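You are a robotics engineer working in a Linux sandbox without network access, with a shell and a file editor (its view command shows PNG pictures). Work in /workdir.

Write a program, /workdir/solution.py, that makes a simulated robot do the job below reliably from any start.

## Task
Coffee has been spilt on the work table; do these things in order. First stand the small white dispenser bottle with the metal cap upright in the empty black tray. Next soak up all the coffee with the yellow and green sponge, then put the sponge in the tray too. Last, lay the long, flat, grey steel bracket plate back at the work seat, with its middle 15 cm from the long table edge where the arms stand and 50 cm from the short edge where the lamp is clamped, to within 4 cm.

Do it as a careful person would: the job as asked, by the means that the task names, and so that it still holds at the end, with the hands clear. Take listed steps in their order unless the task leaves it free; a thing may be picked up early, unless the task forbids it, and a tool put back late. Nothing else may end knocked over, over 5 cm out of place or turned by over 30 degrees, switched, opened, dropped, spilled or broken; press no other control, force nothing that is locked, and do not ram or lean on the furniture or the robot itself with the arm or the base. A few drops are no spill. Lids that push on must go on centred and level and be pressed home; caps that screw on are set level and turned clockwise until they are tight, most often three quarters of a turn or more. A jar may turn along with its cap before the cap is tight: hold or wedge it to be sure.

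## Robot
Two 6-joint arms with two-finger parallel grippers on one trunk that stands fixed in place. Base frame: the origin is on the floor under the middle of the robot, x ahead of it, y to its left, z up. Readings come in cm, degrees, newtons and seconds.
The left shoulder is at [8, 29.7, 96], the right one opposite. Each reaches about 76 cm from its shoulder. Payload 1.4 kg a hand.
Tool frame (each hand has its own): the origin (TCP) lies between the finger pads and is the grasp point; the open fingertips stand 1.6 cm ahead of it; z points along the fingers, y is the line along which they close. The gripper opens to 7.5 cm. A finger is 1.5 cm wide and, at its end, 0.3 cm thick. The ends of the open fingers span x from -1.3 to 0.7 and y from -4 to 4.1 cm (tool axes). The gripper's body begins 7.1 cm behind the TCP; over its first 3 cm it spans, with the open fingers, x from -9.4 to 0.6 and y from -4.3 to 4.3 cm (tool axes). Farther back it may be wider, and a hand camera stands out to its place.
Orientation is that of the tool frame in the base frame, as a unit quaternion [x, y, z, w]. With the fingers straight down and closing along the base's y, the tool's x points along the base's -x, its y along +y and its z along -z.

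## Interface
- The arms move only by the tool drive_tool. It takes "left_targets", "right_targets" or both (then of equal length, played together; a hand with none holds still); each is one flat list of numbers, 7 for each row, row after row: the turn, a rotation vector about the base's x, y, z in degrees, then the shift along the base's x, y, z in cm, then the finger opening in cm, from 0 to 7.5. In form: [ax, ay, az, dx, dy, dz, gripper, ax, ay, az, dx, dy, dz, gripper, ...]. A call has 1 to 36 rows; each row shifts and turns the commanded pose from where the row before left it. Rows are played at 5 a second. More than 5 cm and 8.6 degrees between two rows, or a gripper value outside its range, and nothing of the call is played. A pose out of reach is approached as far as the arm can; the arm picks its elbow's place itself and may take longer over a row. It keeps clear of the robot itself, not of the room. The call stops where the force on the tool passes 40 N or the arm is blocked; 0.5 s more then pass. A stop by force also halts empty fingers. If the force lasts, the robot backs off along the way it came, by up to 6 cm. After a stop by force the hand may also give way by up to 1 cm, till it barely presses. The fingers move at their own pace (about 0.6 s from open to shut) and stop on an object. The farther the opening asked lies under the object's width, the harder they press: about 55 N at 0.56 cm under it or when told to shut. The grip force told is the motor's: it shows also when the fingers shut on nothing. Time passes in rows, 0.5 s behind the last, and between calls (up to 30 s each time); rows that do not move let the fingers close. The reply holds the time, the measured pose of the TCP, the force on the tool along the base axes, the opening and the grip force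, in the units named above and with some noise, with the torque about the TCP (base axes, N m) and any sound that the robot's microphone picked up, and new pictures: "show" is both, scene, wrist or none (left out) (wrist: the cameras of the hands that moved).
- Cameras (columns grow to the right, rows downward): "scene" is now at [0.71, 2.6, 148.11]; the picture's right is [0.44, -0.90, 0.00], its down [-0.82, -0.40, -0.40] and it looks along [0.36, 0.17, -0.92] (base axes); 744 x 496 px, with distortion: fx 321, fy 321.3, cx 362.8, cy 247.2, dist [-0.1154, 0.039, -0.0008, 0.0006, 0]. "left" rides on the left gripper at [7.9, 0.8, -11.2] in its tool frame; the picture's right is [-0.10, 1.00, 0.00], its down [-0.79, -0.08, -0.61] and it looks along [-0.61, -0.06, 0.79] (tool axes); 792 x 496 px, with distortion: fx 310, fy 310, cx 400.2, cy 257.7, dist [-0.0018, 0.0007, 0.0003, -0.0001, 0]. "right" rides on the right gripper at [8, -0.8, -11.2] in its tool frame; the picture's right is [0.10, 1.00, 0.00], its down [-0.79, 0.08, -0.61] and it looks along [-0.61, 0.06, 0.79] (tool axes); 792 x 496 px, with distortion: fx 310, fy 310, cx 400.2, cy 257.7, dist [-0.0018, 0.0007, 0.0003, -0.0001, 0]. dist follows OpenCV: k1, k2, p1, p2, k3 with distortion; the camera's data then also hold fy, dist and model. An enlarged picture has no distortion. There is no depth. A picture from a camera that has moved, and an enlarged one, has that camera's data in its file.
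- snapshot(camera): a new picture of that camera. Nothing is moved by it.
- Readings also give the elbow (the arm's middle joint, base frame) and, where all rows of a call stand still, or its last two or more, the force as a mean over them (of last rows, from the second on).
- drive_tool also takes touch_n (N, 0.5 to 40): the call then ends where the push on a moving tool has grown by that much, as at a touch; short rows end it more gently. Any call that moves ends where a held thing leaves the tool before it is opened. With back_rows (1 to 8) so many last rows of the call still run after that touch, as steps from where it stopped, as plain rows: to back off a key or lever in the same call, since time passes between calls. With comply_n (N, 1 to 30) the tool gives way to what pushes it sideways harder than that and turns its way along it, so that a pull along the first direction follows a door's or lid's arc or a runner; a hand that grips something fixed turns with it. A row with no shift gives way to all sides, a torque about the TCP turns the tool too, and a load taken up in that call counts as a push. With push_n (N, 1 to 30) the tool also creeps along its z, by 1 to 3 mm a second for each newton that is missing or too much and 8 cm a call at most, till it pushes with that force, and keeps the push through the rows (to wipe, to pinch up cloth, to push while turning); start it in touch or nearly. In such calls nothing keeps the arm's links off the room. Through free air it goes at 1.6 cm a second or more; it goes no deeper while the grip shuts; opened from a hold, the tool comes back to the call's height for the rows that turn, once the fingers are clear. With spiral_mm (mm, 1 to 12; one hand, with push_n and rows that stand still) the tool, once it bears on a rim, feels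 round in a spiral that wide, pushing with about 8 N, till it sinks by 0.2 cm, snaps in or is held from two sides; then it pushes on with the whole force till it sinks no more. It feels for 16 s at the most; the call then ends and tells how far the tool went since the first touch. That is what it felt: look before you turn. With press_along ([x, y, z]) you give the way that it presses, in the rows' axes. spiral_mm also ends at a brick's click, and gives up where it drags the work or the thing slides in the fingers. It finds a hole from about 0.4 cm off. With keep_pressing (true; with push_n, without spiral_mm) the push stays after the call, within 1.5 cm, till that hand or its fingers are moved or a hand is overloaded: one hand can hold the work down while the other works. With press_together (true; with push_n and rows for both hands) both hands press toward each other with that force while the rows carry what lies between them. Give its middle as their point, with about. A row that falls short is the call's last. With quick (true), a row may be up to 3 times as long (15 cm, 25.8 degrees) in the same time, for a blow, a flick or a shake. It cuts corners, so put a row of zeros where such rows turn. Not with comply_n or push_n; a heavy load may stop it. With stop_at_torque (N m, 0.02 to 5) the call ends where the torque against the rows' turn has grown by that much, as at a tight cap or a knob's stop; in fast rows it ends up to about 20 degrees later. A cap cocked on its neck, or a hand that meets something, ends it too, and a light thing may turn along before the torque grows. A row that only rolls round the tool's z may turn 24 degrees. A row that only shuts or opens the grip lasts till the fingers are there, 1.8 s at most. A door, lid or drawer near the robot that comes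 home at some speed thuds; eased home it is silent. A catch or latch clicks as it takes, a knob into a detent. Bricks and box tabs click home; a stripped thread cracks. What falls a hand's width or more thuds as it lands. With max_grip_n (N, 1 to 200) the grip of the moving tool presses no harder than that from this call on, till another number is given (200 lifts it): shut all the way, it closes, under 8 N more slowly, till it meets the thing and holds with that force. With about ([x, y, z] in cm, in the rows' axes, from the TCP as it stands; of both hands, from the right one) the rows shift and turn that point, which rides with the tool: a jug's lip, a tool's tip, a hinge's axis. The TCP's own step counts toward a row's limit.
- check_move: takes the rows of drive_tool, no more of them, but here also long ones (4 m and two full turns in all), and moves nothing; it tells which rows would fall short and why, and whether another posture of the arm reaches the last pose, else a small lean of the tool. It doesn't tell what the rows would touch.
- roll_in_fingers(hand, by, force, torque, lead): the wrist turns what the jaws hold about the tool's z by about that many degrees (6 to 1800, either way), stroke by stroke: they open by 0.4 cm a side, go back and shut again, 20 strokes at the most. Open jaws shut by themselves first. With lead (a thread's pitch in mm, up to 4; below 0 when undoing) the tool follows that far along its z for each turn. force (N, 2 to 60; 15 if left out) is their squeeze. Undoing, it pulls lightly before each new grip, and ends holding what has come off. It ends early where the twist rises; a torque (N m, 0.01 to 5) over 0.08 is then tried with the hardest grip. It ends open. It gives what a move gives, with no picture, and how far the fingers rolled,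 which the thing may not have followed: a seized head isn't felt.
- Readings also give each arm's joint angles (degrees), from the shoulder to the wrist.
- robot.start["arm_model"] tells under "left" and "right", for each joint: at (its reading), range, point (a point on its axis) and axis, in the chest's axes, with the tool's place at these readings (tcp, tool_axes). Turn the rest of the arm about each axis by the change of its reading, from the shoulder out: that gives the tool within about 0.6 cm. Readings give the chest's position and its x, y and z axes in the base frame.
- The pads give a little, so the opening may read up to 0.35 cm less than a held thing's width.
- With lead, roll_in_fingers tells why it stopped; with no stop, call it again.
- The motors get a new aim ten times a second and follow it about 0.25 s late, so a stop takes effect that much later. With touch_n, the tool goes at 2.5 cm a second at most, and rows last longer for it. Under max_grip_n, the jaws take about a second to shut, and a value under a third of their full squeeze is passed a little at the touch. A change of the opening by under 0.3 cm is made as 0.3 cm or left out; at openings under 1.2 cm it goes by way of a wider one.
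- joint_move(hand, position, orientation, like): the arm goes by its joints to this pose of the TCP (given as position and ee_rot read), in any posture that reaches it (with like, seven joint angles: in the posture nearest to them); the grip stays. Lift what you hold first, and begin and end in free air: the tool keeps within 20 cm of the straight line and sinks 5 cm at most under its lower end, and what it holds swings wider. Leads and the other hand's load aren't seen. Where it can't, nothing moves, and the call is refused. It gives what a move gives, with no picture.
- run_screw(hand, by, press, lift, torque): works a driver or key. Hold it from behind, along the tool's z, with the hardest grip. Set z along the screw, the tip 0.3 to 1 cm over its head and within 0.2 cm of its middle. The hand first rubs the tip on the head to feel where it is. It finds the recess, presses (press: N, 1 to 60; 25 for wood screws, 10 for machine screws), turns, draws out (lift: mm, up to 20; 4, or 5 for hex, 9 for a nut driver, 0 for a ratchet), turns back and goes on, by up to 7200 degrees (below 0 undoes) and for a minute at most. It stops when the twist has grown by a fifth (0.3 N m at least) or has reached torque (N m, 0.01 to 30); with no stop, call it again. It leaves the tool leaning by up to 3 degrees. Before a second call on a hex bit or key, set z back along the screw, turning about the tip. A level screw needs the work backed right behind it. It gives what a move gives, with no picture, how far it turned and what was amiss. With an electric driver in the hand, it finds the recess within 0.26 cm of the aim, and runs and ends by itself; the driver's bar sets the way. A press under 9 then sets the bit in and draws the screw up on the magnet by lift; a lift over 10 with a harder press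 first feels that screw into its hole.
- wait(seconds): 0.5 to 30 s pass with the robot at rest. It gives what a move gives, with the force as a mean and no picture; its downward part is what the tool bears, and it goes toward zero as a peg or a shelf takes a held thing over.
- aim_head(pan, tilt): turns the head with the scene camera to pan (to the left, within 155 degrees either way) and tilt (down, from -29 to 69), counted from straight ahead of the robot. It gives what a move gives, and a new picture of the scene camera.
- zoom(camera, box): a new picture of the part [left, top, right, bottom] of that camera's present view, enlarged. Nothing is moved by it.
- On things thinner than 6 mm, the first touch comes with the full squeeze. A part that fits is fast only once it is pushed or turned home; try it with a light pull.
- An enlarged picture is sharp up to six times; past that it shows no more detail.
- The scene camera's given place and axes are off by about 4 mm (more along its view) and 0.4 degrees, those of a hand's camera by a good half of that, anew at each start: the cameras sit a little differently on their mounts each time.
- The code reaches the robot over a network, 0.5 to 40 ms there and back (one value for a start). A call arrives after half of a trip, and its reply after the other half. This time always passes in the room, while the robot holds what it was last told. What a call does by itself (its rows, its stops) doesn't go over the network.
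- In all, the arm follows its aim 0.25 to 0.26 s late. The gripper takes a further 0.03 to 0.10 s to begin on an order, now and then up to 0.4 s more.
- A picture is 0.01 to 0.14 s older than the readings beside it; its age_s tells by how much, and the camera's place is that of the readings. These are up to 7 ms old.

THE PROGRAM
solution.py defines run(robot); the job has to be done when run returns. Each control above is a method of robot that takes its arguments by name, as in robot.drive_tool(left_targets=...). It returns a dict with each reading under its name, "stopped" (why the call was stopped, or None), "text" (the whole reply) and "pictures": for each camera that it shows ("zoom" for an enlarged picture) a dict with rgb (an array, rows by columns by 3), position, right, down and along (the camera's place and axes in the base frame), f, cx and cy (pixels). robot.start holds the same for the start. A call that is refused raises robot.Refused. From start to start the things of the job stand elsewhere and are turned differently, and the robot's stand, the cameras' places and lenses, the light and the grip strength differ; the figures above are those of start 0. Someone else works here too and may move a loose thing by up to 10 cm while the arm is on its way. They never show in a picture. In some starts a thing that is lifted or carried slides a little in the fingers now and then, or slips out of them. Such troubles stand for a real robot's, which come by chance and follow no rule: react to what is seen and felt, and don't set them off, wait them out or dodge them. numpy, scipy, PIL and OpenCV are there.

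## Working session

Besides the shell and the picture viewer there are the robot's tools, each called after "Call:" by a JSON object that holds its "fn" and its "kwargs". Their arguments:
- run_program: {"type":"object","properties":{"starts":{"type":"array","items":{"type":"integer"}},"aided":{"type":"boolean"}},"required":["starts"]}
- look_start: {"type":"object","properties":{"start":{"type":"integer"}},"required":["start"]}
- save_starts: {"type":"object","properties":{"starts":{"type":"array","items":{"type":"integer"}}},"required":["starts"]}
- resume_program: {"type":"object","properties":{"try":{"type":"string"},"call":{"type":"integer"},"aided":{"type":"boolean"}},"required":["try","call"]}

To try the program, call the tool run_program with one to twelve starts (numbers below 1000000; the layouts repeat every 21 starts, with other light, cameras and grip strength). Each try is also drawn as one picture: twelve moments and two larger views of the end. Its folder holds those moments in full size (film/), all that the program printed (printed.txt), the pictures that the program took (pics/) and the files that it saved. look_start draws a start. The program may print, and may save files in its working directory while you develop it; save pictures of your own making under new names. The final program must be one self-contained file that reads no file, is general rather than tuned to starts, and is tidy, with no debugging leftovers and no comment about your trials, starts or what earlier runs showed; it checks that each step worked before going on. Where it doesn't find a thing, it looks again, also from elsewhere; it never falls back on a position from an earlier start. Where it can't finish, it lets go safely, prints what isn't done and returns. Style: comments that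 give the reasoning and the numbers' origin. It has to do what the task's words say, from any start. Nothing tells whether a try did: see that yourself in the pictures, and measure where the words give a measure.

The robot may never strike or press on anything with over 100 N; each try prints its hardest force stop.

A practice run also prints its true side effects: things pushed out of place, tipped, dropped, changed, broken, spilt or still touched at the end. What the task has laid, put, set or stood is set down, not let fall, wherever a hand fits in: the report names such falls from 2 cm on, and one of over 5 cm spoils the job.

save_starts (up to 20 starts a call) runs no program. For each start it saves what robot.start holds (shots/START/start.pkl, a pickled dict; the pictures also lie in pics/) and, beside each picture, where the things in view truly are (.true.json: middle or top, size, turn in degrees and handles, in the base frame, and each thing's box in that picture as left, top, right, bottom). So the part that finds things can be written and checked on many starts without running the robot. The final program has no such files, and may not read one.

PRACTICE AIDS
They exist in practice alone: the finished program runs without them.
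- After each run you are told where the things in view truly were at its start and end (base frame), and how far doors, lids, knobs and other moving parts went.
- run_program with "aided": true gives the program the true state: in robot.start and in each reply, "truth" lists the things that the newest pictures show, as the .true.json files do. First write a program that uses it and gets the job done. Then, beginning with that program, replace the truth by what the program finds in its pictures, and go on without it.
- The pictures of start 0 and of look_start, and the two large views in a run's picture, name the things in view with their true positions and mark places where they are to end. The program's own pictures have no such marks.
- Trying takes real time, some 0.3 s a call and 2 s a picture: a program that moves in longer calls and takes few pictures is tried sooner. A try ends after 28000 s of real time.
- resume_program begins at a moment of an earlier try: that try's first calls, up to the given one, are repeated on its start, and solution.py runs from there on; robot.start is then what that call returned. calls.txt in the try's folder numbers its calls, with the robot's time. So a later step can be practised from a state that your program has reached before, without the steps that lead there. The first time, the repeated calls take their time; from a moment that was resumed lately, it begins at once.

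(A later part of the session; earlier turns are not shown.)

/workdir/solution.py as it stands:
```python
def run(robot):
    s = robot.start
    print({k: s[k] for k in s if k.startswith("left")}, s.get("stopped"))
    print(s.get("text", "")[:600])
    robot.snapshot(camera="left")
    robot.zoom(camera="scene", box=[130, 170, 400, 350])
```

Call:
{"fn": "resume_program", "kwargs": {"try": "037_start427", "call": 127}}

```text
start 427: the program ran to its end; ended at 127 s after 2 calls; force stops 0; side effects: sponge is still touched; picture: runs/038_start427/film.png
truly, at the start (base frame, cm): alcohol dispenser middle [46.9, -26.9, 79.6], turned 6.0 degrees; parts tray top [53.7, -4.5, 75.4], turned 97.0 degrees; sponge middle [38.8, 18.5, 76.6]; steel bracket middle [36.5, -6.0, 75.1], turned -148.0 degrees; stained table front top [25.0, 7.0, 75.0], turned -90.0 degrees; lamp switch middle [42.5, -33.6, 78.2], turned to 12.0 degrees (shut -12.0, open 12.0); pliers middle [29.9, 37.8, 75.8], turned -178.0 degrees; black parts tray middle [53.7, -4.5, 76.1], turned 97.0 degrees; keyboard flat lead middle [31.7, 49.6, 77.7], turned to -0.1 degrees (shut -25.0, open 150.0); keyboard flat lead end middle [37.0, 51.4, 78.3], turned to -0.0 degrees (shut -25.0, open 150.0); insulating tape middle [69.2, 12.0, 75.9], turned -90.0 degrees; small screwdriver middle [56.1, 50.5, 76.7], turned 84.0 degrees; mobile phone middle [71.2, -25.0, 75.4], turned 0.0 degrees; tweezers arm middle [52.0, 55.4, 76.1], turned to -0.0 degrees (shut 0.0, open 3.0); steel tweezers middle [52.0, 54.9, 75.6], turned -94.0 degrees; torch middle [71.2, 0.0, 77.2], turned -90.0 degrees
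truly, at the end (base frame, cm): alcohol dispenser middle [52.5, -11.7, 80.0], turned 101.0 degrees; parts tray top [53.7, -4.5, 75.4], turned 97.0 degrees; sponge middle [39.4, 17.4, 82.9]; steel bracket middle [36.5, -6.0, 75.1], turned -148.0 degrees; stained table front top [25.0, 7.0, 75.0], turned -90.0 degrees; pliers middle [29.9, 37.8, 75.8], turned -178.0 degrees; black parts tray middle [53.7, -4.5, 76.1], turned 97.0 degrees; insulating tape middle [69.2, 12.0, 75.9], turned -90.0 degrees; lamp switch middle [42.5, -33.6, 78.2], turned to 12.0 degrees (shut -12.0, open 12.0); small screwdriver middle [56.1, 50.5, 76.7], turned 84.0 degrees; torch middle [71.2, 0.0, 77.2], turned -90.0 degrees
truly, parts that move: lamp switch turns from -12 (shut) to 12 (open) degrees: 12 at the start, 12 to 12 on the way, 12 at the end; keyboard flat lead turns from -25 (shut) to 150 (open) degrees: -0.1 at the start, -0.1 to -0.1 on the way, -0.1 at the end; keyboard flat lead end turns from -25 (shut) to 150 (open) degrees: -0 at the start, -0 to -0 on the way, -0 at the end; tweezers arm turns from 0 (shut) to 3 (open) degrees: -0 at the start, -0 to -0 on the way, -0 at the end
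{'left_position': [39.26, 16.43, 83.58], 'left_ee_rot': [0.498, 0.865, -0.02, 0.05], 'left_force': [-4.6, 3.6, -0.1], 'left_moment': [-0.04, -0.03, -0.08], 'left_width': 4.18, 'left_gripper_force': 8.4, 'left_joint angles': [24.9, 28.5, 0.0, 101.7, 44.3, 87.3, -34.8], 'left_elbow': [19.3, 23.81, 119.21], "left joints allow a turn about the tool's z of": [80.0, -160.0]} None
time_s: 127.4
left_position: [39.26, 16.43, 83.58]
left_ee_rot: [0.498, 0.865, -0.02, 0.05]
left_force: [-4.6, 3.6, -0.1]
left_moment: [-0.04, -0.03, -0.08]
left_width: 4.18
left_gripper_force: 8.4
left_joint angles: [24.9, 28.5, 0.0, 101.7, 44.3, 87.3, -34.8]
left_elbow: [19.3, 23.81, 119.21]
right_position: [19.01, -46.36, 96.3]
right_ee_rot: [0.422, 0.906, 0.007, -0.014]
right_force: [0.4, -1.0, -0.2]
right_moment: [0.01, -0.05, -0.02]
right_width: 7.49
right_gripper_force: 0.0
right_joint angles: [-51.3, -2.3, 0.0, 111.1, 73.1, 90.0, -1.2]
right_elbow: [6.6, -30.71, 122.39]
left joints all
```

Call:
{"fn": "resume_program", "kwargs": {"try": "037_start427", "call": 147}}

```text
start 427: the program ran to its end; ended at 142 s after 2 calls; force stops 0; side effects: sponge is still touched; picture: runs/039_start427/film.png
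truly, at the start (base frame, cm): alcohol dispenser middle [46.9, -26.9, 79.6], turned 6.0 degrees; parts tray top [53.7, -4.5, 75.4], turned 97.0 degrees; sponge middle [38.8, 18.5, 76.6]; steel bracket middle [36.5, -6.0, 75.1], turned -148.0 degrees; stained table front top [25.0, 7.0, 75.0], turned -90.0 degrees; lamp switch middle [42.5, -33.6, 78.2], turned to 12.0 degrees (shut -12.0, open 12.0); pliers middle [29.9, 37.8, 75.8], turned -178.0 degrees; black parts tray middle [53.7, -4.5, 76.1], turned 97.0 degrees; keyboard flat lead middle [31.7, 49.6, 77.7], turned to -0.1 degrees (shut -25.0, open 150.0); keyboard flat lead end middle [37.0, 51.4, 78.3], turned to -0.0 degrees (shut -25.0, open 150.0); insulating tape middle [69.2, 12.0, 75.9], turned -90.0 degrees; small screwdriver middle [56.1, 50.5, 76.7], turned 84.0 degrees; mobile phone middle [71.2, -25.0, 75.4], turned 0.0 degrees; tweezers arm middle [52.0, 55.4, 76.1], turned to -0.0 degrees (shut 0.0, open 3.0); steel tweezers middle [52.0, 54.9, 75.6], turned -94.0 degrees; torch middle [71.2, 0.0, 77.2], turned -90.0 degrees
truly, at the end (base frame, cm): alcohol dispenser middle [52.5, -11.7, 80.0], turned 101.0 degrees; parts tray top [53.7, -4.5, 75.4], turned 97.0 degrees; sponge middle [38.5, 16.6, 76.6]; steel bracket middle [36.5, -6.0, 75.1], turned -148.0 degrees; stained table front top [25.0, 7.0, 75.0], turned -90.0 degrees; pliers middle [29.9, 37.8, 75.8], turned -178.0 degrees; black parts tray middle [53.7, -4.5, 76.1], turned 97.0 degrees; insulating tape middle [69.2, 12.0, 75.9], turned -90.0 degrees; lamp switch middle [42.5, -33.6, 78.2], turned to 12.0 degrees (shut -12.0, open 12.0); keyboard flat lead middle [31.7, 49.6, 77.7], turned to -0.1 degrees (shut -25.0,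 open 150.0); keyboard flat lead end middle [37.0, 51.4, 78.3], turned to -0.0 degrees (shut -25.0, open 150.0); small screwdriver middle [56.1, 50.5, 76.7], turned 84.0 degrees; torch middle [71.2, 0.0, 77.2], turned -90.0 degrees; magnifying glass middle [64.9, 53.0, 75.9], turned -86.0 degrees; steel pry tool middle [45.4, 60.6, 75.4], turned -92.0 degrees
truly, parts that move: lamp switch turns from -12 (shut) to 12 (open) degrees: 12 at the start, 12 to 12 on the way, 12 at the end; keyboard flat lead turns from -25 (shut) to 150 (open) degrees: -0.1 at the start, -0.1 to -0.1 on the way, -0.1 at the end; keyboard flat lead end turns from -25 (shut) to 150 (open) degrees: -0 at the start, -0 to -0 on the way, -0 at the end; tweezers arm turns from 0 (shut) to 3 (open) degrees: -0 at the start, -0 to -0 on the way, -0 at the end
{'left_position': [38.31, 15.57, 77.03], 'left_ee_rot': [0.5, 0.865, -0.02, 0.038], 'left_force': [2.4, -0.3, 2.5], 'left_moment': [-0.01, 0.02, -0.04], 'left_width': 4.18, 'left_gripper_force': 9.2, 'left_joint angles': [26.8, 36.4, 0.0, 106.3, 33.0, 87.5, -33.3], 'left_elbow': [21.8, 22.01, 117.21], "left joints allow a turn about the tool's z of": [80.0, -160.0]} None
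time_s: 142.2
left_position: [38.31, 15.57, 77.03]
left_ee_rot: [0.5, 0.865, -0.02, 0.038]
left_force: [2.4, -0.3, 2.5]
left_moment: [-0.01, 0.02, -0.04]
left_width: 4.18
left_gripper_force: 9.2
left_joint angles: [26.8, 36.4, 0.0, 106.3, 33.0, 87.5, -33.3]
left_elbow: [21.8, 22.01, 117.21]
right_position: [19.0, -46.35, 96.31]
right_ee_rot: [0.422, 0.906, 0.007, -0.014]
right_force: [0.3, -0.9, -0.2]
right_moment: [0.01, -0.04, -0.02]
right_width: 7.49
right_gripper_force: 0.0
right_joint angles: [-51.3, -2.4, 0.0, 111.1, 73.1, 90.0, -1.2]
right_elbow: [6.6, -30.71, 122.39]
left joints allow
```

Call:
{"fn": "resume_program", "kwargs": {"try": "037_start427", "call": 149}}

```text
start 427: the program ran to its end; ended at 146 s after 2 calls; force stops 0; side effects: sponge is still touched; picture: runs/040_start427/film.png
truly, at the start (base frame, cm): alcohol dispenser middle [46.9, -26.9, 79.6], turned 6.0 degrees; parts tray top [53.7, -4.5, 75.4], turned 97.0 degrees; sponge middle [38.8, 18.5, 76.6]; steel bracket middle [36.5, -6.0, 75.1], turned -148.0 degrees; stained table front top [25.0, 7.0, 75.0], turned -90.0 degrees; lamp switch middle [42.5, -33.6, 78.2], turned to 12.0 degrees (shut -12.0, open 12.0); pliers middle [29.9, 37.8, 75.8], turned -178.0 degrees; black parts tray middle [53.7, -4.5, 76.1], turned 97.0 degrees; keyboard flat lead middle [31.7, 49.6, 77.7], turned to -0.1 degrees (shut -25.0, open 150.0); keyboard flat lead end middle [37.0, 51.4, 78.3], turned to -0.0 degrees (shut -25.0, open 150.0); insulating tape middle [69.2, 12.0, 75.9], turned -90.0 degrees; small screwdriver middle [56.1, 50.5, 76.7], turned 84.0 degrees; mobile phone middle [71.2, -25.0, 75.4], turned 0.0 degrees; tweezers arm middle [52.0, 55.4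, 76.1], turned to -0.0 degrees (shut 0.0, open 3.0); steel tweezers middle [52.0, 54.9, 75.6], turned -94.0 degrees; torch middle [71.2, 0.0, 77.2], turned -90.0 degrees
truly, at the end (base frame, cm): alcohol dispenser middle [52.5, -11.7, 80.0], turned 101.0 degrees; parts tray top [53.7, -4.5, 75.4], turned 97.0 degrees; sponge middle [38.6, 17.3, 81.2]; steel bracket middle [36.5, -6.0, 75.1], turned -148.0 degrees; stained table front top [25.0, 7.0, 75.0], turned -90.0 degrees; pliers middle [29.9, 37.8, 75.8], turned -178.0 degrees; black parts tray middle [53.7, -4.5, 76.1], turned 97.0 degrees; lamp switch middle [42.5, -33.6, 78.2], turned to 12.0 degrees (shut -12.0, open 12.0); insulating tape middle [69.2, 12.0, 75.9], turned -90.0 degrees; torch middle [71.2, 0.0, 77.2], turned -90.0 degrees
truly, parts that move: lamp switch turns from -12 (shut) to 12 (open) degrees: 12 at the start, 12 to 12 on the way, 12 at the end; keyboard flat lead turns from -25 (shut) to 150 (open) degrees: -0.1 at the start, -0.1 to -0.1 on the way, -0.1 at the end; keyboard flat lead end turns from -25 (shut) to 150 (open) degrees: -0 at the start, -0 to -0 on the way, -0 at the end; tweezers arm turns from 0 (shut) to 3 (open) degrees: -0 at the start, -0 to -0 on the way, -0 at the end
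{'left_position': [37.3, 16.43, 85.33], 'left_ee_rot': [0.499, 0.866, -0.023, 0.026], 'left_force': [3.0, -1.7, -1.8], 'left_moment': [0.06, -0.02, 0.03], 'left_width': 7.49, 'left_gripper_force': 0.1, 'left_joint angles': [26.2, 25.8, 0.0, 101.7, 49.7, 87.2, -33.6], 'left_elbow': [18.1, 24.01, 119.81], "left joints allow a turn about the tool's z of": [80.0, -160.0]} None
time_s: 146.0
left_position: [37.3, 16.43, 85.33]
left_ee_rot: [0.499, 0.866, -0.023, 0.026]
left_force: [3.0, -1.7, -1.8]
left_moment: [0.06, -0.02, 0.03]
left_width: 7.49
left_gripper_force: 0.1
left_joint angles: [26.2, 25.8, 0.0, 101.7, 49.7, 87.2, -33.6]
left_elbow: [18.1, 24.01, 119.81]
right_position: [19.0, -46.35, 96.31]
right_ee_rot: [0.422, 0.906, 0.007, -0.014]
right_force: [0.3, -0.9, -0.2]
right_moment: [0.01, -0.04, -0.02]
right_width: 7.49
right_gripper_force: 0.0
right_joint angles: [-51.3, -2.4, 0.0, 111.1, 73.1, 90.0, -1.2]
right_elbow: [6.6, -30.71, 122.39]
left joints allo
```

```bash
cd /workdir; cp v/final_037.py solution.py; python3 - <<'EOF'
import cv2,glob,numpy as np
rows=[]
for r in ('038','039','040'):
    fs=sorted(glob.glob(f'runs/{r}_start427/pics/*.png')); print(fs[-4:])
    L=[f for f in fs if 'left' in f][-1]; Z=[f for f in fs if 'zoom' in f][-1]
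    rows.append(np.vstack([cv2.resize(cv2.imread(L),(594,372)),cv2.resize(cv2.imread(Z),(594,396))]))
cv2.imwrite('v/a.png',np.hstack(rows))
EOF
```

```text
['runs/038_start427/pics/148_left.png', 'runs/038_start427/pics/149_zoom.png']
['runs/039_start427/pics/172_left.png', 'runs/039_start427/pics/173_zoom.png']
['runs/040_start427/pics/175_left.png', 'runs/040_start427/pics/176_zoom.png']
```

View /workdir/v/a.png

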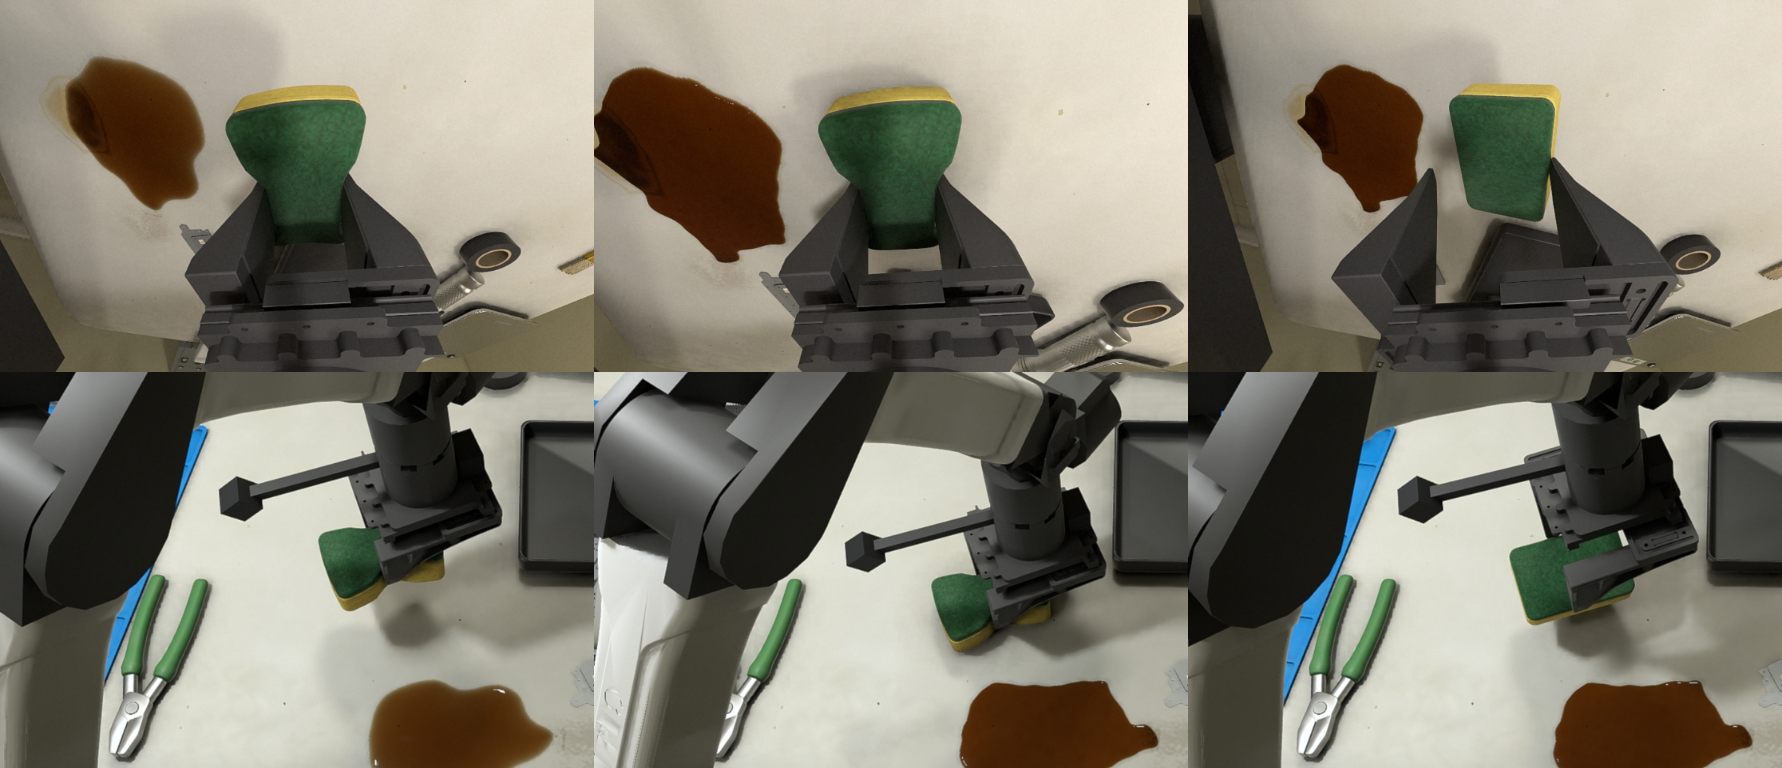

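```bash
cd /workdir; cat > solution.py <<'EOF'
def run(robot):
    def say(tag, r):
        t = robot.snapshot(camera="left").get("truth") or []
        t = t.get("things", t) if isinstance(t, dict) else t
        print(tag, r["left_position"], r["left_width"], [x.get("centre") for x in t if x["name"] == "sponge"])
    def go(tag, rows, **k):
        say(tag, robot.drive_tool(left_targets=[float(v) for r in rows for v in r], **k))
    say("wait3", robot.wait(seconds=3))
    say("wait10", robot.wait(seconds=10))
    go("down", [[0, 0, 0, 0, 0, -1, 7.5]] * 5)
    go("up", [[0, 0, 0, 0, 0, 1, 7.5]] * 5)
    go("down", [[0, 0, 0, 0, 0, -1, 7.5]] * 4)
    go("twist", [[0, 0, a, 0, 0, 0, 7.5] for a in (8, 8, -8, -8, -8, -8, 8, 8)])
    go("up", [[0, 0, 0, 0, 0, 1, 7.5]] * 4)
    go("down", [[0, 0, 0, 0, 0, -1, 7.5]] * 4)
    go("shut", [[0, 0, 0, 0, 0, 0, w] for w in (5, 5, 5, 7.5, 7.5, 7.5)])
    go("up", [[0, 0, 0, 0, 0, 1, 7.5]] * 4)
EOF
```

```text
(no output)
```

Call:
{"fn": "resume_program", "kwargs": {"try": "037_start427", "call": 149, "aided": true}}

```text
start 427: the program ran to its end; ended at 173 s after 20 calls; force stops 0; side effects: sponge was let fall 4 cm into its place; picture: runs/041_start427/film.png
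truly, at the start (base frame, cm): alcohol dispenser middle [46.9, -26.9, 79.6], turned 6.0 degrees; parts tray top [53.7, -4.5, 75.4], turned 97.0 degrees; sponge middle [38.8, 18.5, 76.6]; steel bracket middle [36.5, -6.0, 75.1], turned -148.0 degrees; stained table front top [25.0, 7.0, 75.0], turned -90.0 degrees; lamp switch middle [42.5, -33.6, 78.2], turned to 12.0 degrees (shut -12.0, open 12.0); pliers middle [29.9, 37.8, 75.8], turned -178.0 degrees; black parts tray middle [53.7, -4.5, 76.1], turned 97.0 degrees; keyboard flat lead middle [31.7, 49.6, 77.7], turned to -0.1 degrees (shut -25.0, open 150.0); keyboard flat lead end middle [37.0, 51.4, 78.3], turned to -0.0 degrees (shut -25.0, open 150.0); insulating tape middle [69.2, 12.0, 75.9], turned -90.0 degrees; small screwdriver middle [56.1, 50.5, 76.7], turned 84.0 degrees; mobile phone middle [71.2, -25.0, 75.4], turned 0.0 degrees; tweezers arm middle [52.0, 55.4, 76.1], turned to -0.0 degrees (shut 0.0, open 3.0); steel tweezers middle [52.0, 54.9, 75.6], turned -94.0 degrees; torch middle [71.2, 0.0, 77.2], turned -90.0 degrees
truly, at the end (base frame, cm): alcohol dispenser middle [52.5, -11.7, 80.0], turned 101.0 degrees; parts tray top [53.7, -4.5, 75.4], turned 97.0 degrees; sponge middle [40.1, 17.9, 76.6]; steel bracket middle [36.5, -6.0, 75.1], turned -148.0 degrees; stained table front top [25.0, 7.0, 75.0], turned -90.0 degrees; pliers middle [29.9, 37.8, 75.8], turned -178.0 degrees; black parts tray middle [53.7, -4.5, 76.1], turned 97.0 degrees; lamp switch middle [42.5, -33.6, 78.2], turned to 12.0 degrees (shut -12.0, open 12.0); insulating tape middle [69.2, 12.0, 75.9], turned -90.0 degrees; torch middle [71.2, 0.0, 77.2], turned -90.0 degrees
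truly, parts that move: lamp switch turns from -12 (shut) to 12 (open) degrees: 12 at the start, 12 to 12 on the way, 12 at the end; keyboard flat lead turns from -25 (shut) to 150 (open) degrees: -0.1 at the start, -0.1 to -0.1 on the way, -0.1 at the end; keyboard flat lead end turns from -25 (shut) to 150 (open) degrees: -0 at the start, -0 to -0 on the way, -0 at the end; tweezers arm turns from 0 (shut) to 3 (open) degrees: -0 at the start, -0 to -0 on the way, -0 at the end
wait3 [37.31, 16.45, 85.33] 7.49 [[39.0, 17.5, 78.6]]
wait10 [37.34, 16.46, 85.38] 7.49 [[40.1, 17.9, 76.6]]
down [37.83, 16.22, 81.26] 7.49 [[40.1, 17.9, 76.6]]
up [37.35, 16.54, 85.19] 7.49 [[40.1, 17.9, 76.6]]
down [37.91, 16.29, 82.29] 7.49 [[40.1, 17.9, 76.6]]
twist [37.47, 16.33, 81.56] 7.49 [[40.1, 17.9, 76.6]]
up [37.3, 16.55, 85.15] 7.49 [[40.1, 17.9, 76.6]]
down [37.82, 16.33, 82.24] 7.49 [[40.1, 17.9, 76.6]]
shut [37.74, 16.34, 82.19] 7.49 [[40.1, 17.9, 76.6]]
up [37.31, 16.51, 85.35] 7.49 [[40.1, 17.9, 76.6]]
```

```bash
cd /workdir; cat > solution.py <<'EOF'
def run(robot):
    def say(tag, r):
        t = robot.snapshot(camera="left").get("truth") or []
        t = t.get("things", t) if isinstance(t, dict) else t
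        print(tag, r["left_position"], r["left_width"], [x.get("centre") for x in t if x["name"] == "sponge"])
    def go(tag, rows, **k):
        say(tag, robot.drive_tool(left_targets=[float(v) for r in rows for v in r], **k))
    say("open", robot.start)
    for k in range(3):
        go("up1.5", [[0, 0, 0, -0.12, 0.1, 0.75, 7.5]] * 2)
    say("wait", robot.wait(seconds=2))
    for k in range(3):
        go("up1.5", [[0, 0, 0, -0.12, 0.1, 0.75, 7.5]] * 2)
EOF
```

```text
(no output)
```

Call:
{"fn": "resume_program", "kwargs": {"try": "037_start427", "call": 148, "aided": true}}

```text
start 427: the program ran to its end; ended at 152 s after 15 calls; force stops 0; side effects: sponge is still touched; picture: runs/042_start427/film.png
truly, at the start (base frame, cm): alcohol dispenser middle [46.9, -26.9, 79.6], turned 6.0 degrees; parts tray top [53.7, -4.5, 75.4], turned 97.0 degrees; sponge middle [38.8, 18.5, 76.6]; steel bracket middle [36.5, -6.0, 75.1], turned -148.0 degrees; stained table front top [25.0, 7.0, 75.0], turned -90.0 degrees; lamp switch middle [42.5, -33.6, 78.2], turned to 12.0 degrees (shut -12.0, open 12.0); pliers middle [29.9, 37.8, 75.8], turned -178.0 degrees; black parts tray middle [53.7, -4.5, 76.1], turned 97.0 degrees; keyboard flat lead middle [31.7, 49.6, 77.7], turned to -0.1 degrees (shut -25.0, open 150.0); keyboard flat lead end middle [37.0, 51.4, 78.3], turned to -0.0 degrees (shut -25.0, open 150.0); insulating tape middle [69.2, 12.0, 75.9], turned -90.0 degrees; small screwdriver middle [56.1, 50.5, 76.7], turned 84.0 degrees; mobile phone middle [71.2, -25.0, 75.4], turned 0.0 degrees; tweezers arm middle [52.0, 55.4, 76.1], turned to -0.0 degrees (shut 0.0, open 3.0); steel tweezers middle [52.0, 54.9, 75.6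], turned -94.0 degrees; torch middle [71.2, 0.0, 77.2], turned -90.0 degrees
truly, at the end (base frame, cm): alcohol dispenser middle [52.5, -11.7, 80.0], turned 101.0 degrees; parts tray top [53.7, -4.5, 75.4], turned 97.0 degrees; sponge middle [37.6, 17.9, 80.6]; steel bracket middle [36.5, -6.0, 75.1], turned -148.0 degrees; stained table front top [25.0, 7.0, 75.0], turned -90.0 degrees; pliers middle [29.9, 37.8, 75.8], turned -178.0 degrees; black parts tray middle [53.7, -4.5, 76.1], turned 97.0 degrees; lamp switch middle [42.5, -33.6, 78.2], turned to 12.0 degrees (shut -12.0, open 12.0); insulating tape middle [69.2, 12.0, 75.9], turned -90.0 degrees; torch middle [71.2, 0.0, 77.2], turned -90.0 degrees
truly, parts that move: lamp switch turns from -12 (shut) to 12 (open) degrees: 12 at the start, 12 to 12 on the way, 12 at the end; keyboard flat lead turns from -25 (shut) to 150 (open) degrees: -0.1 at the start, -0.1 to -0.1 on the way, -0.1 at the end; keyboard flat lead end turns from -25 (shut) to 150 (open) degrees: -0 at the start, -0 to -0 on the way, -0 at the end; tweezers arm turns from 0 (shut) to 3 (open) degrees: -0 at the start, -0 to -0 on the way, -0 at the end
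open [38.36, 15.63, 77.0] 7.49 [[38.6, 16.6, 76.6]]
up1.5 [37.66, 16.01, 77.39] 7.49 [[38.5, 16.6, 76.6]]
up1.5 [37.48, 16.13, 78.93] 7.49 [[38.4, 16.6, 76.6]]
up1.5 [37.18, 16.28, 80.41] 7.49 [[38.3, 16.8, 76.9]]
wait [37.2, 16.29, 80.41] 7.49 [[38.4, 16.8, 76.9]]
up1.5 [36.76, 16.58, 81.85] 7.49 [[38.1, 17.5, 77.7]]
up1.5 [36.43, 16.74, 83.14] 7.49 [[37.9, 17.8, 78.9]]
up1.5 [36.28, 16.98, 84.75] 7.49 [[37.6, 17.9, 80.6]]
```

```bash
cd /workdir; cat > solution.py <<'EOF'
def run(robot):
    def say(tag, r):
        t = robot.snapshot(camera="left").get("truth") or []
        t = t.get("things", t) if isinstance(t, dict) else t
        print(tag, r["left_position"], r["left_width"], [x.get("centre") for x in t if x["name"] == "sponge"])
    def go(tag, rows, **k):
        say(tag, robot.drive_tool(left_targets=[float(v) for r in rows for v in r], **k))
    for k in range(2):
        go("down", [[0, 0, 0, 0.08, -0.08, -1, 7.5]] * 7)
        go("up", [[0, 0, 0, -0.08, 0.08, 1, 7.5]] * 7)
    go("down", [[0, 0, 0, 0.08, -0.08, -1, 7.5]] * 7)
    go("side", [[0, 0, 0, 0.87 * a, 0.5 * a, 0, 7.5] for a in (0.7, 0.7, -0.7, -0.7, -0.7, -0.7, 0.7, 0.7)])
    go("up", [[0, 0, 0, -0.08, 0.08, 1, 7.5]] * 7)
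EOF
```

```text
(no output)
```

Call:
{"fn": "resume_program", "kwargs": {"try": "037_start427", "call": 149, "aided": true}}

```text
start 427: the program ran to its end; ended at 160 s after 14 calls; force stops 0; side effects: none; picture: runs/043_start427/film.png
truly, at the start (base frame, cm): alcohol dispenser middle [46.9, -26.9, 79.6], turned 6.0 degrees; parts tray top [53.7, -4.5, 75.4], turned 97.0 degrees; sponge middle [38.8, 18.5, 76.6]; steel bracket middle [36.5, -6.0, 75.1], turned -148.0 degrees; stained table front top [25.0, 7.0, 75.0], turned -90.0 degrees; lamp switch middle [42.5, -33.6, 78.2], turned to 12.0 degrees (shut -12.0, open 12.0); pliers middle [29.9, 37.8, 75.8], turned -178.0 degrees; black parts tray middle [53.7, -4.5, 76.1], turned 97.0 degrees; keyboard flat lead middle [31.7, 49.6, 77.7], turned to -0.1 degrees (shut -25.0, open 150.0); keyboard flat lead end middle [37.0, 51.4, 78.3], turned to -0.0 degrees (shut -25.0, open 150.0); insulating tape middle [69.2, 12.0, 75.9], turned -90.0 degrees; small screwdriver middle [56.1, 50.5, 76.7], turned 84.0 degrees; mobile phone middle [71.2, -25.0, 75.4], turned 0.0 degrees; tweezers arm middle [52.0, 55.4, 76.1], turned to -0.0 degrees (shut 0.0, open 3.0); steel tweezers middle [52.0, 54.9, 75.6], turned -94.0 degrees; torch middle [71.2, 0.0, 77.2], turned -90.0 degrees
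truly, at the end (base frame, cm): alcohol dispenser middle [52.5, -11.7, 80.0], turned 101.0 degrees; parts tray top [53.7, -4.5, 75.4], turned 97.0 degrees; sponge middle [37.9, 16.7, 76.6]; steel bracket middle [36.5, -6.0, 75.1], turned -148.0 degrees; stained table front top [25.0, 7.0, 75.0], turned -90.0 degrees; pliers middle [29.9, 37.8, 75.8], turned -178.0 degrees; black parts tray middle [53.7, -4.5, 76.1], turned 97.0 degrees; lamp switch middle [42.5, -33.6, 78.2], turned to 12.0 degrees (shut -12.0, open 12.0); insulating tape middle [69.2, 12.0, 75.9], turned -90.0 degrees; torch middle [71.2, 0.0, 77.2], turned -90.0 degrees
truly, parts that move: lamp switch turns from -12 (shut) to 12 (open) degrees: 12 at the start, 12 to 12 on the way, 12 at the end; keyboard flat lead turns from -25 (shut) to 150 (open) degrees: -0.1 at the start, -0.1 to -0.1 on the way, -0.1 at the end; keyboard flat lead end turns from -25 (shut) to 150 (open) degrees: -0 at the start, -0 to -0 on the way, -0 at the end; tweezers arm turns from 0 (shut) to 3 (open) degrees: -0 at the start, -0 to -0 on the way, -0 at the end
down [38.51, 15.79, 79.24] 7.49 [[39.4, 16.3, 76.6]]
up [37.31, 16.51, 85.2] 7.49 [[39.2, 17.1, 76.6]]
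down [38.57, 15.73, 79.28] 7.49 [[39.2, 17.2, 76.7]]
up [37.37, 16.55, 85.2] 7.49 [[38.9, 17.2, 76.6]]
down [38.47, 15.85, 79.16] 7.49 [[38.9, 17.2, 76.6]]
side [38.14, 15.8, 78.97] 7.49 [[37.9, 16.7, 76.6]]
up [37.29, 16.59, 85.27] 7.49 [[37.9, 16.7, 76.6]]
```

```bash
cd /workdir && cat src/p5_task.py
```

```text
# ------------------------------------------------------------------------------------- the job

BEND, PRESS = 3.3, 7.0          # while wiping: the wrist's bend in degrees (3 N of drag), and the most force
TRIES = 8                       # for each step


class Job:
    def __init__(self, robot):
        self.robot, self.table = robot, Table()
        self.arms = {hand: Arm(robot, hand) for hand in BASES}
        self.head = self.scene = None          # the head's angles, and the scene camera's data there
        self.area = None                       # the part of the table that is searched
        # The arm that holds something, what it holds, and the tool's pose in that thing's frame.
        self.arm = self.held = self.grip = None
        self.skew = None                       # how that thing seemed tilted and raised when it stood level
        self.bias = None                       # what the hand's readings add to the scene camera's places
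        self.depth = None                      # how far the wiping hand's command lies under its way
        self.sweeps = 0                        # how often all of the spill has been wiped over
        self.track = []                        # the poses that the sponge has truly had on the table
        self.regripped = False                 # whether the sponge has been taken anew for what was left

    # ----------------------------------------------------------------------------- moving about

    def travel(self, arm, goal):
        laden = arm is self.arm
        way = self.table.way(arm.hand, arm.goal, goal, *((self.held, self.grip) if laden else ()))
        if way is None:
            raise Upset("the %s hand has no free way" % arm.hand)
        try:
            arm.glide(*way) if laden else arm.move(*way, pace=3.0)
        except Blocked:
            self.table.caution += 1.0
            raise

    def park(self):
        for hand, pose in PARKED.items():
            if length(self.arms[hand].goal, pose) > 0.1:
                self.travel(self.arms[hand], pose)

    # ---------------------------------------------------------------------------------- looking

    def turn_head(self, pan=8, tilt=58):
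        """The scene camera's view; by default all of the work area lies in it."""
        if self.head != (pan, tilt):
            self.head, self.scene = (pan, tilt), self.robot.aim_head(pan=pan, tilt=tilt)["pictures"]["scene"]
        return View(self.robot, "scene", self.scene, self.area)

    def table_edge(self, heads, area, axis, contrast):
        for head in heads:
            place = straight_edge(TopView(self.turn_head(*head).pic, area, 0.25), axis, contrast)
            if place is not None:
                return place
        raise Failed("an edge of the table is not to be seen")

    def measure_table(self):
        """Finds the two edges that the work seat is measured from."""
        right, left = self.arms["right"], self.arms["left"]
        # The lamp's place is not known yet. Drawn in along itself first, the arm swings inside it.
        x, y, _ = right.pose[:3, 3] - BASES["right"]
        right.move(outstretched("right", np.degrees(np.arctan2(y, x)), 21), pace=3)
        # The stand may hide the near edge. It shows to the stand's left once the upper arm leans forward.
        left.move(shift(z=95 - left.goal[2, 3]) @ left.goal, outstretched("left", 0, 52, 25), pace=3)
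        # Only the first stretch counts, as the edge curves in farther on. The floor there is dark.
        self.table.near = self.table_edge([(70, 60), (50, 62), (85, 55)], (5, 32, 50, 68), 0, 0.8)
        self.park()
        # The rounded rim lies in shade, which makes the bright top seem to end 0.5 cm early.
        self.table.right = self.table_edge([(8, 58), (-15, 58), (-30, 50)], (26, 90, -50, -12), 1, 0.35) - 0.5
        self.area = (self.table.near - 2, 78, self.table.right, 52)          # as far as the arms reach
        LOG("seat", self.table.seat[:2, 3].round(1))

    def viewpoints(self):
        """The scene camera in three directions, then each hand's camera on the near and the far table."""
        for head in ((8, 58), (-12, 52), (25, 52)):
            yield self.turn_head(*head)
        for stance, (hand, heading) in itertools.product(((21, 0, 95), (42, 45, 112)),
                                                         (("left", -15), ("right", 35))):
            arm = self.arms[hand]
            self.travel(arm, outstretched(hand, heading, *stance))
            yield View(self.robot, hand, arm.camera(), self.area)
            self.park()

    def survey(self, needed, others=("tray", "bottle", "sponge", "bracket")):
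        """Finds the needed things anew, and the others as far as they are to be seen."""
        self.park()
        missing = list(dict.fromkeys([*needed, *others]))
        for view in self.viewpoints():
            for name in missing[:]:
                found = view.find(name, self.table.things.get(name))
                if found is None:
                    continue
                missing.remove(name)
                if name == "puddle":
                    self.table.spill = self.table.wet = found
                else:
                    self.table.things[name] = resting(name, found)
                    LOG("found", name, found[:3, 3].round(1), round(yaw_of(found)))
            if not missing:
                return self.park()
        if set(needed) & set(missing):
            raise Failed("not to be found: " + ", ".join(missing))

    def sight(self, arm, name, guess, reach, turns=(-4, 0, 4)):
        """The thing's pose as the hand's camera sees it, in the frame of the readings, or None."""
        view = View(self.robot, arm.hand, arm.camera(), None)
        pic = view.close_up(name, guess, reach + 0.5, apply(arm.pose, grid([-1, 1], [-5, 5], [FINGERTIP])))
        # The camera sits some millimetres off on its mount; the open fingertips show by how much.
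        offset = fingertip_offset(pic, arm.pose, arm.width) if arm is not self.arm else None
        if offset is not None:
            arm.offsets.append(offset)
        pic["position"] = pic["position"] - np.median(arm.offsets or 0) * arm.pose[:3, 1]
        # Little of the outline shows from close by, but within 1 cm there is little to match by chance.
        hidden = behind_gripper(pic, arm.pose, arm.width)
        pose = view.confirm(name, pic, guess, turns, reach, hidden, 0.12 if reach <= 1 else 0.0)
        LOG("  sight", offset and round(offset, 2), pose is not None and difference(guess, pose).round(1))
        if pose is None or apart(pose, guess) > reach + 2 or length(pose, guess) > 7:
            return None
        return pose

    def tray_stayed(self):
        """Looks past the laden arm whether the tray is still where it was; notes where it is."""
        view, before = self.turn_head(), self.table.things["tray"]
        pic = view.close_up("tray", before, 11)
        hidden = behind_arm(pic, self.arm.hand, self.arm.pose)
        for turns, reach in (((0,), 1), (range(-30, 31, 3), 11)):
            pose = view.confirm("tray", pic, before, turns, reach, hidden)
            if pose is not None:
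                LOG("  tray", difference(before, pose).round(1))
                if length(pose, before) < 1:
                    return True
                self.table.things["tray"] = resting("tray", pose)
                return False
        raise Upset("the tray is no longer to be seen")

    # ---------------------------------------------------------------------------------- handling

    def close_in(self, arm, name, grip):
        """Brings the open fingers round the thing, checking its place at each step. Returns its pose."""
        def go(pose, back, reach=1.0):
            """The thing's pose as seen from so far back, and how far it lies off the fingers' middle."""
            arm.move(pose @ grip @ shift(z=-back), pace=1.0)
            arm.settle(0.2 if back <= clear else 0.5)
            pose = self.sight(arm, name, pose, reach)
            if pose is None:
                raise Upset("the %s is no longer where it was" % name)
            LOG("  off", round(back, 1), apply(inverse(arm.pose), (pose @ grip)[:3, 3])[1].round(2))
            return pose, abs(apply(inverse(arm.pose), (pose @ grip)[:3, 3])[1])

        play = (arm.opening - SIZES[name][1]) / 2
        clear = next((back for back in np.arange(0, HOVER, 0.1) if gaps_to(
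            [(np.eye(4), SIZES[name])], apply(grip, [[0.7, 0, FINGERTIP - back]]))[0] > 0.8), HOVER)
        pose, _ = go(self.table.things[name], HOVER, 2.5)
        if clear < 5:
            pose, _ = go(pose, clear + 3)
        for _ in range(6):          # centre the fingers while their tips are still clear of it
            pose, off = go(pose, clear)
            if off < play / 4:
                break
        if name != "bracket":
            # A fingertip that bore down 2 cm on the sponge's edge would flip it, so the steps are shorter.
            for back in [clear - 1.4, clear - 2.7] if name == "sponge" else [clear - 1.4]:
                before, (pose, off) = pose, go(pose, max(back, 0.0))
                if off > play or name == "sponge" and length(before, pose) > 1:          # it begins to tip
                    raise Upset("a fingertip would land on the " + name)
            pose, _ = go(pose, 0.0)
            if apart(arm.pose, pose @ grip) > 1.8:          # the pads would be on its rounded corners
                raise Upset("the fingers do not get round the " + name)
        return pose

    def take(self, name, takes):
        """Grips the thing in the first of these ways and lifts it."""
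        _, hand, grip = next(takes, (None, None, None))
        if hand is None:
            raise Failed("no hand has room to take the " + name)
        arm, hold = self.arms[hand], HOLD[name]
        arm.opening = hold.wide
        LOG("take", name, arm.hand, round(np.degrees(np.arccos(-grip[2, 2]))))
        self.table.misses.append(self.table.things[name] @ grip)          # until it has come off
        self.travel(arm, self.table.things[name] @ grip @ shift(z=-HOVER))
        pose = self.close_in(arm, name, grip)
        if name == "bracket":          # both fingertips have to bear on the table
            arm.lower()
        LOG("  at", difference(arm.pose, pose @ grip).round(2))
        arm.fingers(hold.narrow, hold.force)
        arm.hold = hold
        to_thing = inverse(resting(name, pose, upright(self.table.things[name])))
        self.arm, self.held, self.skew, self.grip = arm, name, to_thing @ pose, to_thing @ arm.pose
        # Most of the gap between hand and scene camera is alike all over the table, unless it was moved.
        gap = (pose - self.table.things[name])[:2, 3]
        self.bias = 0.7 * gap * (np.linalg.norm(gap) < 2)
        LOG("  bias", self.bias.round(1))
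        if not arm.holds():
            raise Upset("the %s is not in the fingers" % name)
        self.table.misses.pop()
        self.lift()

    def lift(self):
        """Brings what is held to the height at which it is carried."""
        thing = self.arm.goal @ inverse(self.grip)
        self.arm.move(lifted(resting(self.held, thing) @ self.grip), pace=0.7)
        self.arm.settle(0.5)

    def note_slide(self):
        """Sees how a rigid thing now sits in the fingers, since it may have slid."""
        arm = self.arm
        expected = arm.pose @ inverse(self.grip) @ self.skew
        for drop in {"bottle": (0, 3), "bracket": (0,), "sponge": ()}[self.held]:
            pose = self.sight(arm, self.held, shift(z=-drop) @ expected, 2.5, (0,))
            if pose is not None:
                self.grip = self.skew @ inverse(pose) @ arm.pose
                if pose[2, 3] < expected[2, 3] - 0.5:
                    self.lift()
                return

    def carry(self, places):
        """Carries what is held to the best of these places, and holds it over that."""
        arm, name = self.arm, self.held
        self.note_slide()
        for _, place in self.table.ranked(arm.hand, name, arm.goal, self.grip, places):
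            if self.table.way(arm.hand, arm.goal, lifted(place @ self.grip), name, self.grip):
                LOG("carry", name, place[:3, 3].round(1), round(yaw_of(place)))
                self.travel(arm, lifted(place @ self.grip))
                return place
        raise Upset("there is no way to a place for the " + name)

    def set_down(self, place):
        arm = self.arm
        self.note_slide()
        arm.move(shift(*self.bias, LIFT) @ place @ self.grip, pace=0.7)
        arm.settle(0.5)
        self.let_go()

    def put(self):
        """Takes what is held to where it belongs."""
        for _ in range(3):
            place = self.carry(self.table.destinations(self.held))
            if self.held == "bracket" or self.tray_stayed():
                return self.set_down(place)
        raise Upset("the tray does not stay in its place")

    def let_go(self):
        """Lowers the hand until what it may hold is borne, opens it and backs away."""
        arm, wide = self.arm, HOLD[self.held].wide
        arm.hold = None
        if arm.width > 0.1:          # empty fingers stay shut, lest they knock over what they have lost
            if arm.squeeze > 1.5:
                pressed = arm.lower()
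                LOG("  lowered", round(arm.pose[2, 3] - self.grip[2, 3], 2), round(pressed, 1), arm.force)
                arm.move(shift(z=pressed) @ arm.goal, within=8)          # else the freed hand would jump down
            arm.fingers(wide)
        self.table.things[self.held] = resting(self.held, arm.pose @ inverse(self.grip))
        self.arm = self.held = self.grip = None
        arm.move(arm.pose @ shift(z=-HOVER), pace=1.0)
        arm.opening = wide

    def recover(self):
        """After an upset: sets down what is still held at a free place, and takes the hands clear."""
        if self.held:
            hold = self.arm.hold = HOLD[self.held]
            self.arm.fingers(hold.narrow, hold.force)          # lets the fingers come to rest
            if self.arm.holds():
                self.grip = shift(z=1.5) @ self.grip          # it may hang lower than it did
                self.lift()
                self.set_down(self.carry(self.table.stops(self.held, self.arm.pose)))
            else:
                self.let_go()
        for arm in self.arms.values():
            for _ in range(3):
                if self.table.room(arm.hand, [arm.pose])[0] < 1:
                    arm.move(arm.pose @ shift(z=-3), pace=1.0)

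    # ----------------------------------------------------------------------------------- wiping

    def rub(self, way, times):
        """Wipes along the way and back so many times, and lifts the sponge again."""
        arm = self.arm
        self.travel(arm, lifted(way[0]))
        way = [shift(*self.bias) @ pose for pose in way]
        for leg in [way, way[::-1]] * times:
            # The dragged sponge trails the hand; set down afresh, it gets right to the way's end.
            arm.move(shift(z=1.5) @ leg[0], pace=0.7)
            arm.settle(0.3)
            for pose in itertools.chain(leg[:1], *(stages(a, b, 2.2) for a, b in zip(leg, leg[1:]))):
                arm.move(shift(z=-self.depth) @ pose, pace=0.8, within=7)
                self.track.append(shift(*-self.bias) @ arm.pose @ inverse(self.grip))
                # The sponge drags as hard as it is pressed. Pressed hard, it would trail its way by
                # many centimetres, so the depth is held where the wrist's bend and the force are small.
                bend = np.linalg.norm(difference(pose, arm.pose)[:2])
                too_deep = max(0.15 * (bend - BEND), 0.08 * (arm.force[2] - PRESS))
                self.depth = np.clip(self.depth - np.clip(too_deep, -0.15, 0.5), -1.0, 1.5)
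                LOG("  wipe", round(bend, 1), round(self.depth, 2), arm.force, difference(pose, arm.pose)[3:].round(1))
        self.lift()

    def dab(self, spots, pad):
        """Rubs each group of these spots with short strokes."""
        while len(spots):
            near = np.linalg.norm(spots - spots[0], axis=1) < 4
            yaw = yaw_of(self.arm.goal @ inverse(self.grip))
            way = self.table.dab(self.arm.hand, self.grip, spots[near], pad, yaw)
            if way:
                LOG("dab", near.sum(), spots[near].mean(0)[:2].round(1), (way[-1] @ inverse(self.grip))[:2, 3].round(1), round(yaw_of(way[-1] @ inverse(self.grip))), under_sponge((way[-1] @ inverse(self.grip))[None], spots[near]).min().round(1))
                self.rub(way, 3)
            spots = spots[~near]

    def leftovers(self):
        """Holds the sponge aside and returns the points where coffee is still to be seen."""
        view, spill = self.turn_head(), self.table.spill
        cols, rows = np.int32(project(view.pic, spill)).T
        self.carry([(pose, merit) for pose, merit in self.table.stops("sponge", self.table.seat)
                    if not behind_arm(view.pic, self.arm.hand, lifted(pose @ self.grip))[rows, cols].any()
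                    and np.linalg.norm(spill - pose[:3, 3], axis=1).min() > 8])
        spots = view.drops(spill)
        # What lies on a thing is no coffee: the bracket has a tan label.
        spots = spots[gaps_to(self.table.obstacles("sponge"), spots) > 0.3]
        LOG("brown", len(spots), spots[::max(len(spots) // 3, 1), :2].round(1).tolist())
        return spots

    # ------------------------------------------------------------------------------------ steps

    def get_bearings(self):
        """Finds what stays where it is: the table's edges, the lamp and the coffee."""
        self.measure_table()
        self.survey(["lamp", "puddle"], ())
        return True

    def bring(self, name):
        """One go at bringing a thing to its place; says whether it already is there."""
        if self.held != name:
            self.survey([name, "tray"])
            if self.table.in_place(name):
                return True
            self.take(name, self.table.takes(name))
        self.put()
        return False

    def wipe(self):
        """One go at soaking up the coffee; says whether it is gone."""
        self.survey(["sponge", "tray"])
        self.take("sponge", self.table.wiping_takes())
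        self.depth = 0.2
        while self.sweeps < 2:          # the first leaves a film that is too pale to see
            way, _ = self.table.lanes(self.arm.hand, self.grip)
            if way is None:
                raise Upset("there is no room to wipe")
            LOG("lanes", len(way), round(_, 3), round(yaw_of(way[0] @ inverse(self.grip))))
            self.rub(way, 1)
            self.sweeps += 1
        # Such a film also stays where only the sponge's rim has come, so those spots are dabbed unseen.
        # The rim is taken as 1.2 cm wide, about what the hand's readings are off by.
        passes = (under_sponge(np.array(self.track), self.table.wet) > 1.2).sum(0)
        self.dab(self.table.wet[passes < 3], 0.0)
        for pad in (0.0, -0.3, -0.7, -1.0):          # ever closer to what the lanes swerved round
            spots = self.leftovers()
            if not len(spots):
                return True
            self.dab(spots, pad)
        spots = self.leftovers()
        area = len(spots) * DROP_CELL ** 2
        # Another grip may get at what is left. After that, a mere drop shall not hold up the rest.
        if area > (1.5 if self.regripped else 0):
            self.table.wet, self.regripped = spots, True
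            raise Upset("some coffee is left")
        if area:
            print("Not done: a drop of %.1f square cm is out of the sponge's reach." % area)
        return True

    def check(self):
        """One go at righting whatever has left its place since; says whether all is in place."""
        self.survey(["tray", *HOLD])
        wrong = [name for name in HOLD if not self.table.in_place(name)]
        if wrong:
            self.bring(wrong[0])
        return not wrong

    def repeat(self, step):
        """Does a step until it finds itself done."""
        upset = False
        for _ in range(TRIES):
            try:
                if upset:
                    self.recover()
                    upset = False
                if step():
                    return
            except Upset as reason:
                print("Beginning the step again:", reason)
                LOG("UPSET", reason)
                upset = True
        raise Failed("it went wrong too often")

    def give_up(self):
        """Sets down what is held, if need be right where it is, and takes the hands clear."""
        for action in (self.recover, lambda: self.held and self.let_go(), self.park):
            try:
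                action()
            except (Upset, self.robot.Refused) as reason:
                print("While letting go:", reason)


def run(robot):
    job = Job(robot)
    steps = {"finding the work seat, the lamp and the coffee": job.get_bearings,
             "standing the bottle in the tray": lambda: job.bring("bottle"),
             "soaking up the coffee": job.wipe,
             "putting the sponge in the tray": lambda: job.bring("sponge"),
             "laying the bracket at the work seat": lambda: job.bring("bracket"),
             "checking that all has stayed in place": job.check}
    for number, step in enumerate(steps.values()):
        try:
            job.repeat(step)
        except (Failed, robot.Refused) as reason:
            job.give_up()
            print("Stopped: %s. Not done: %s." % (reason, "; ".join(list(steps)[number:])))
            return
    print("The job is done.")
```

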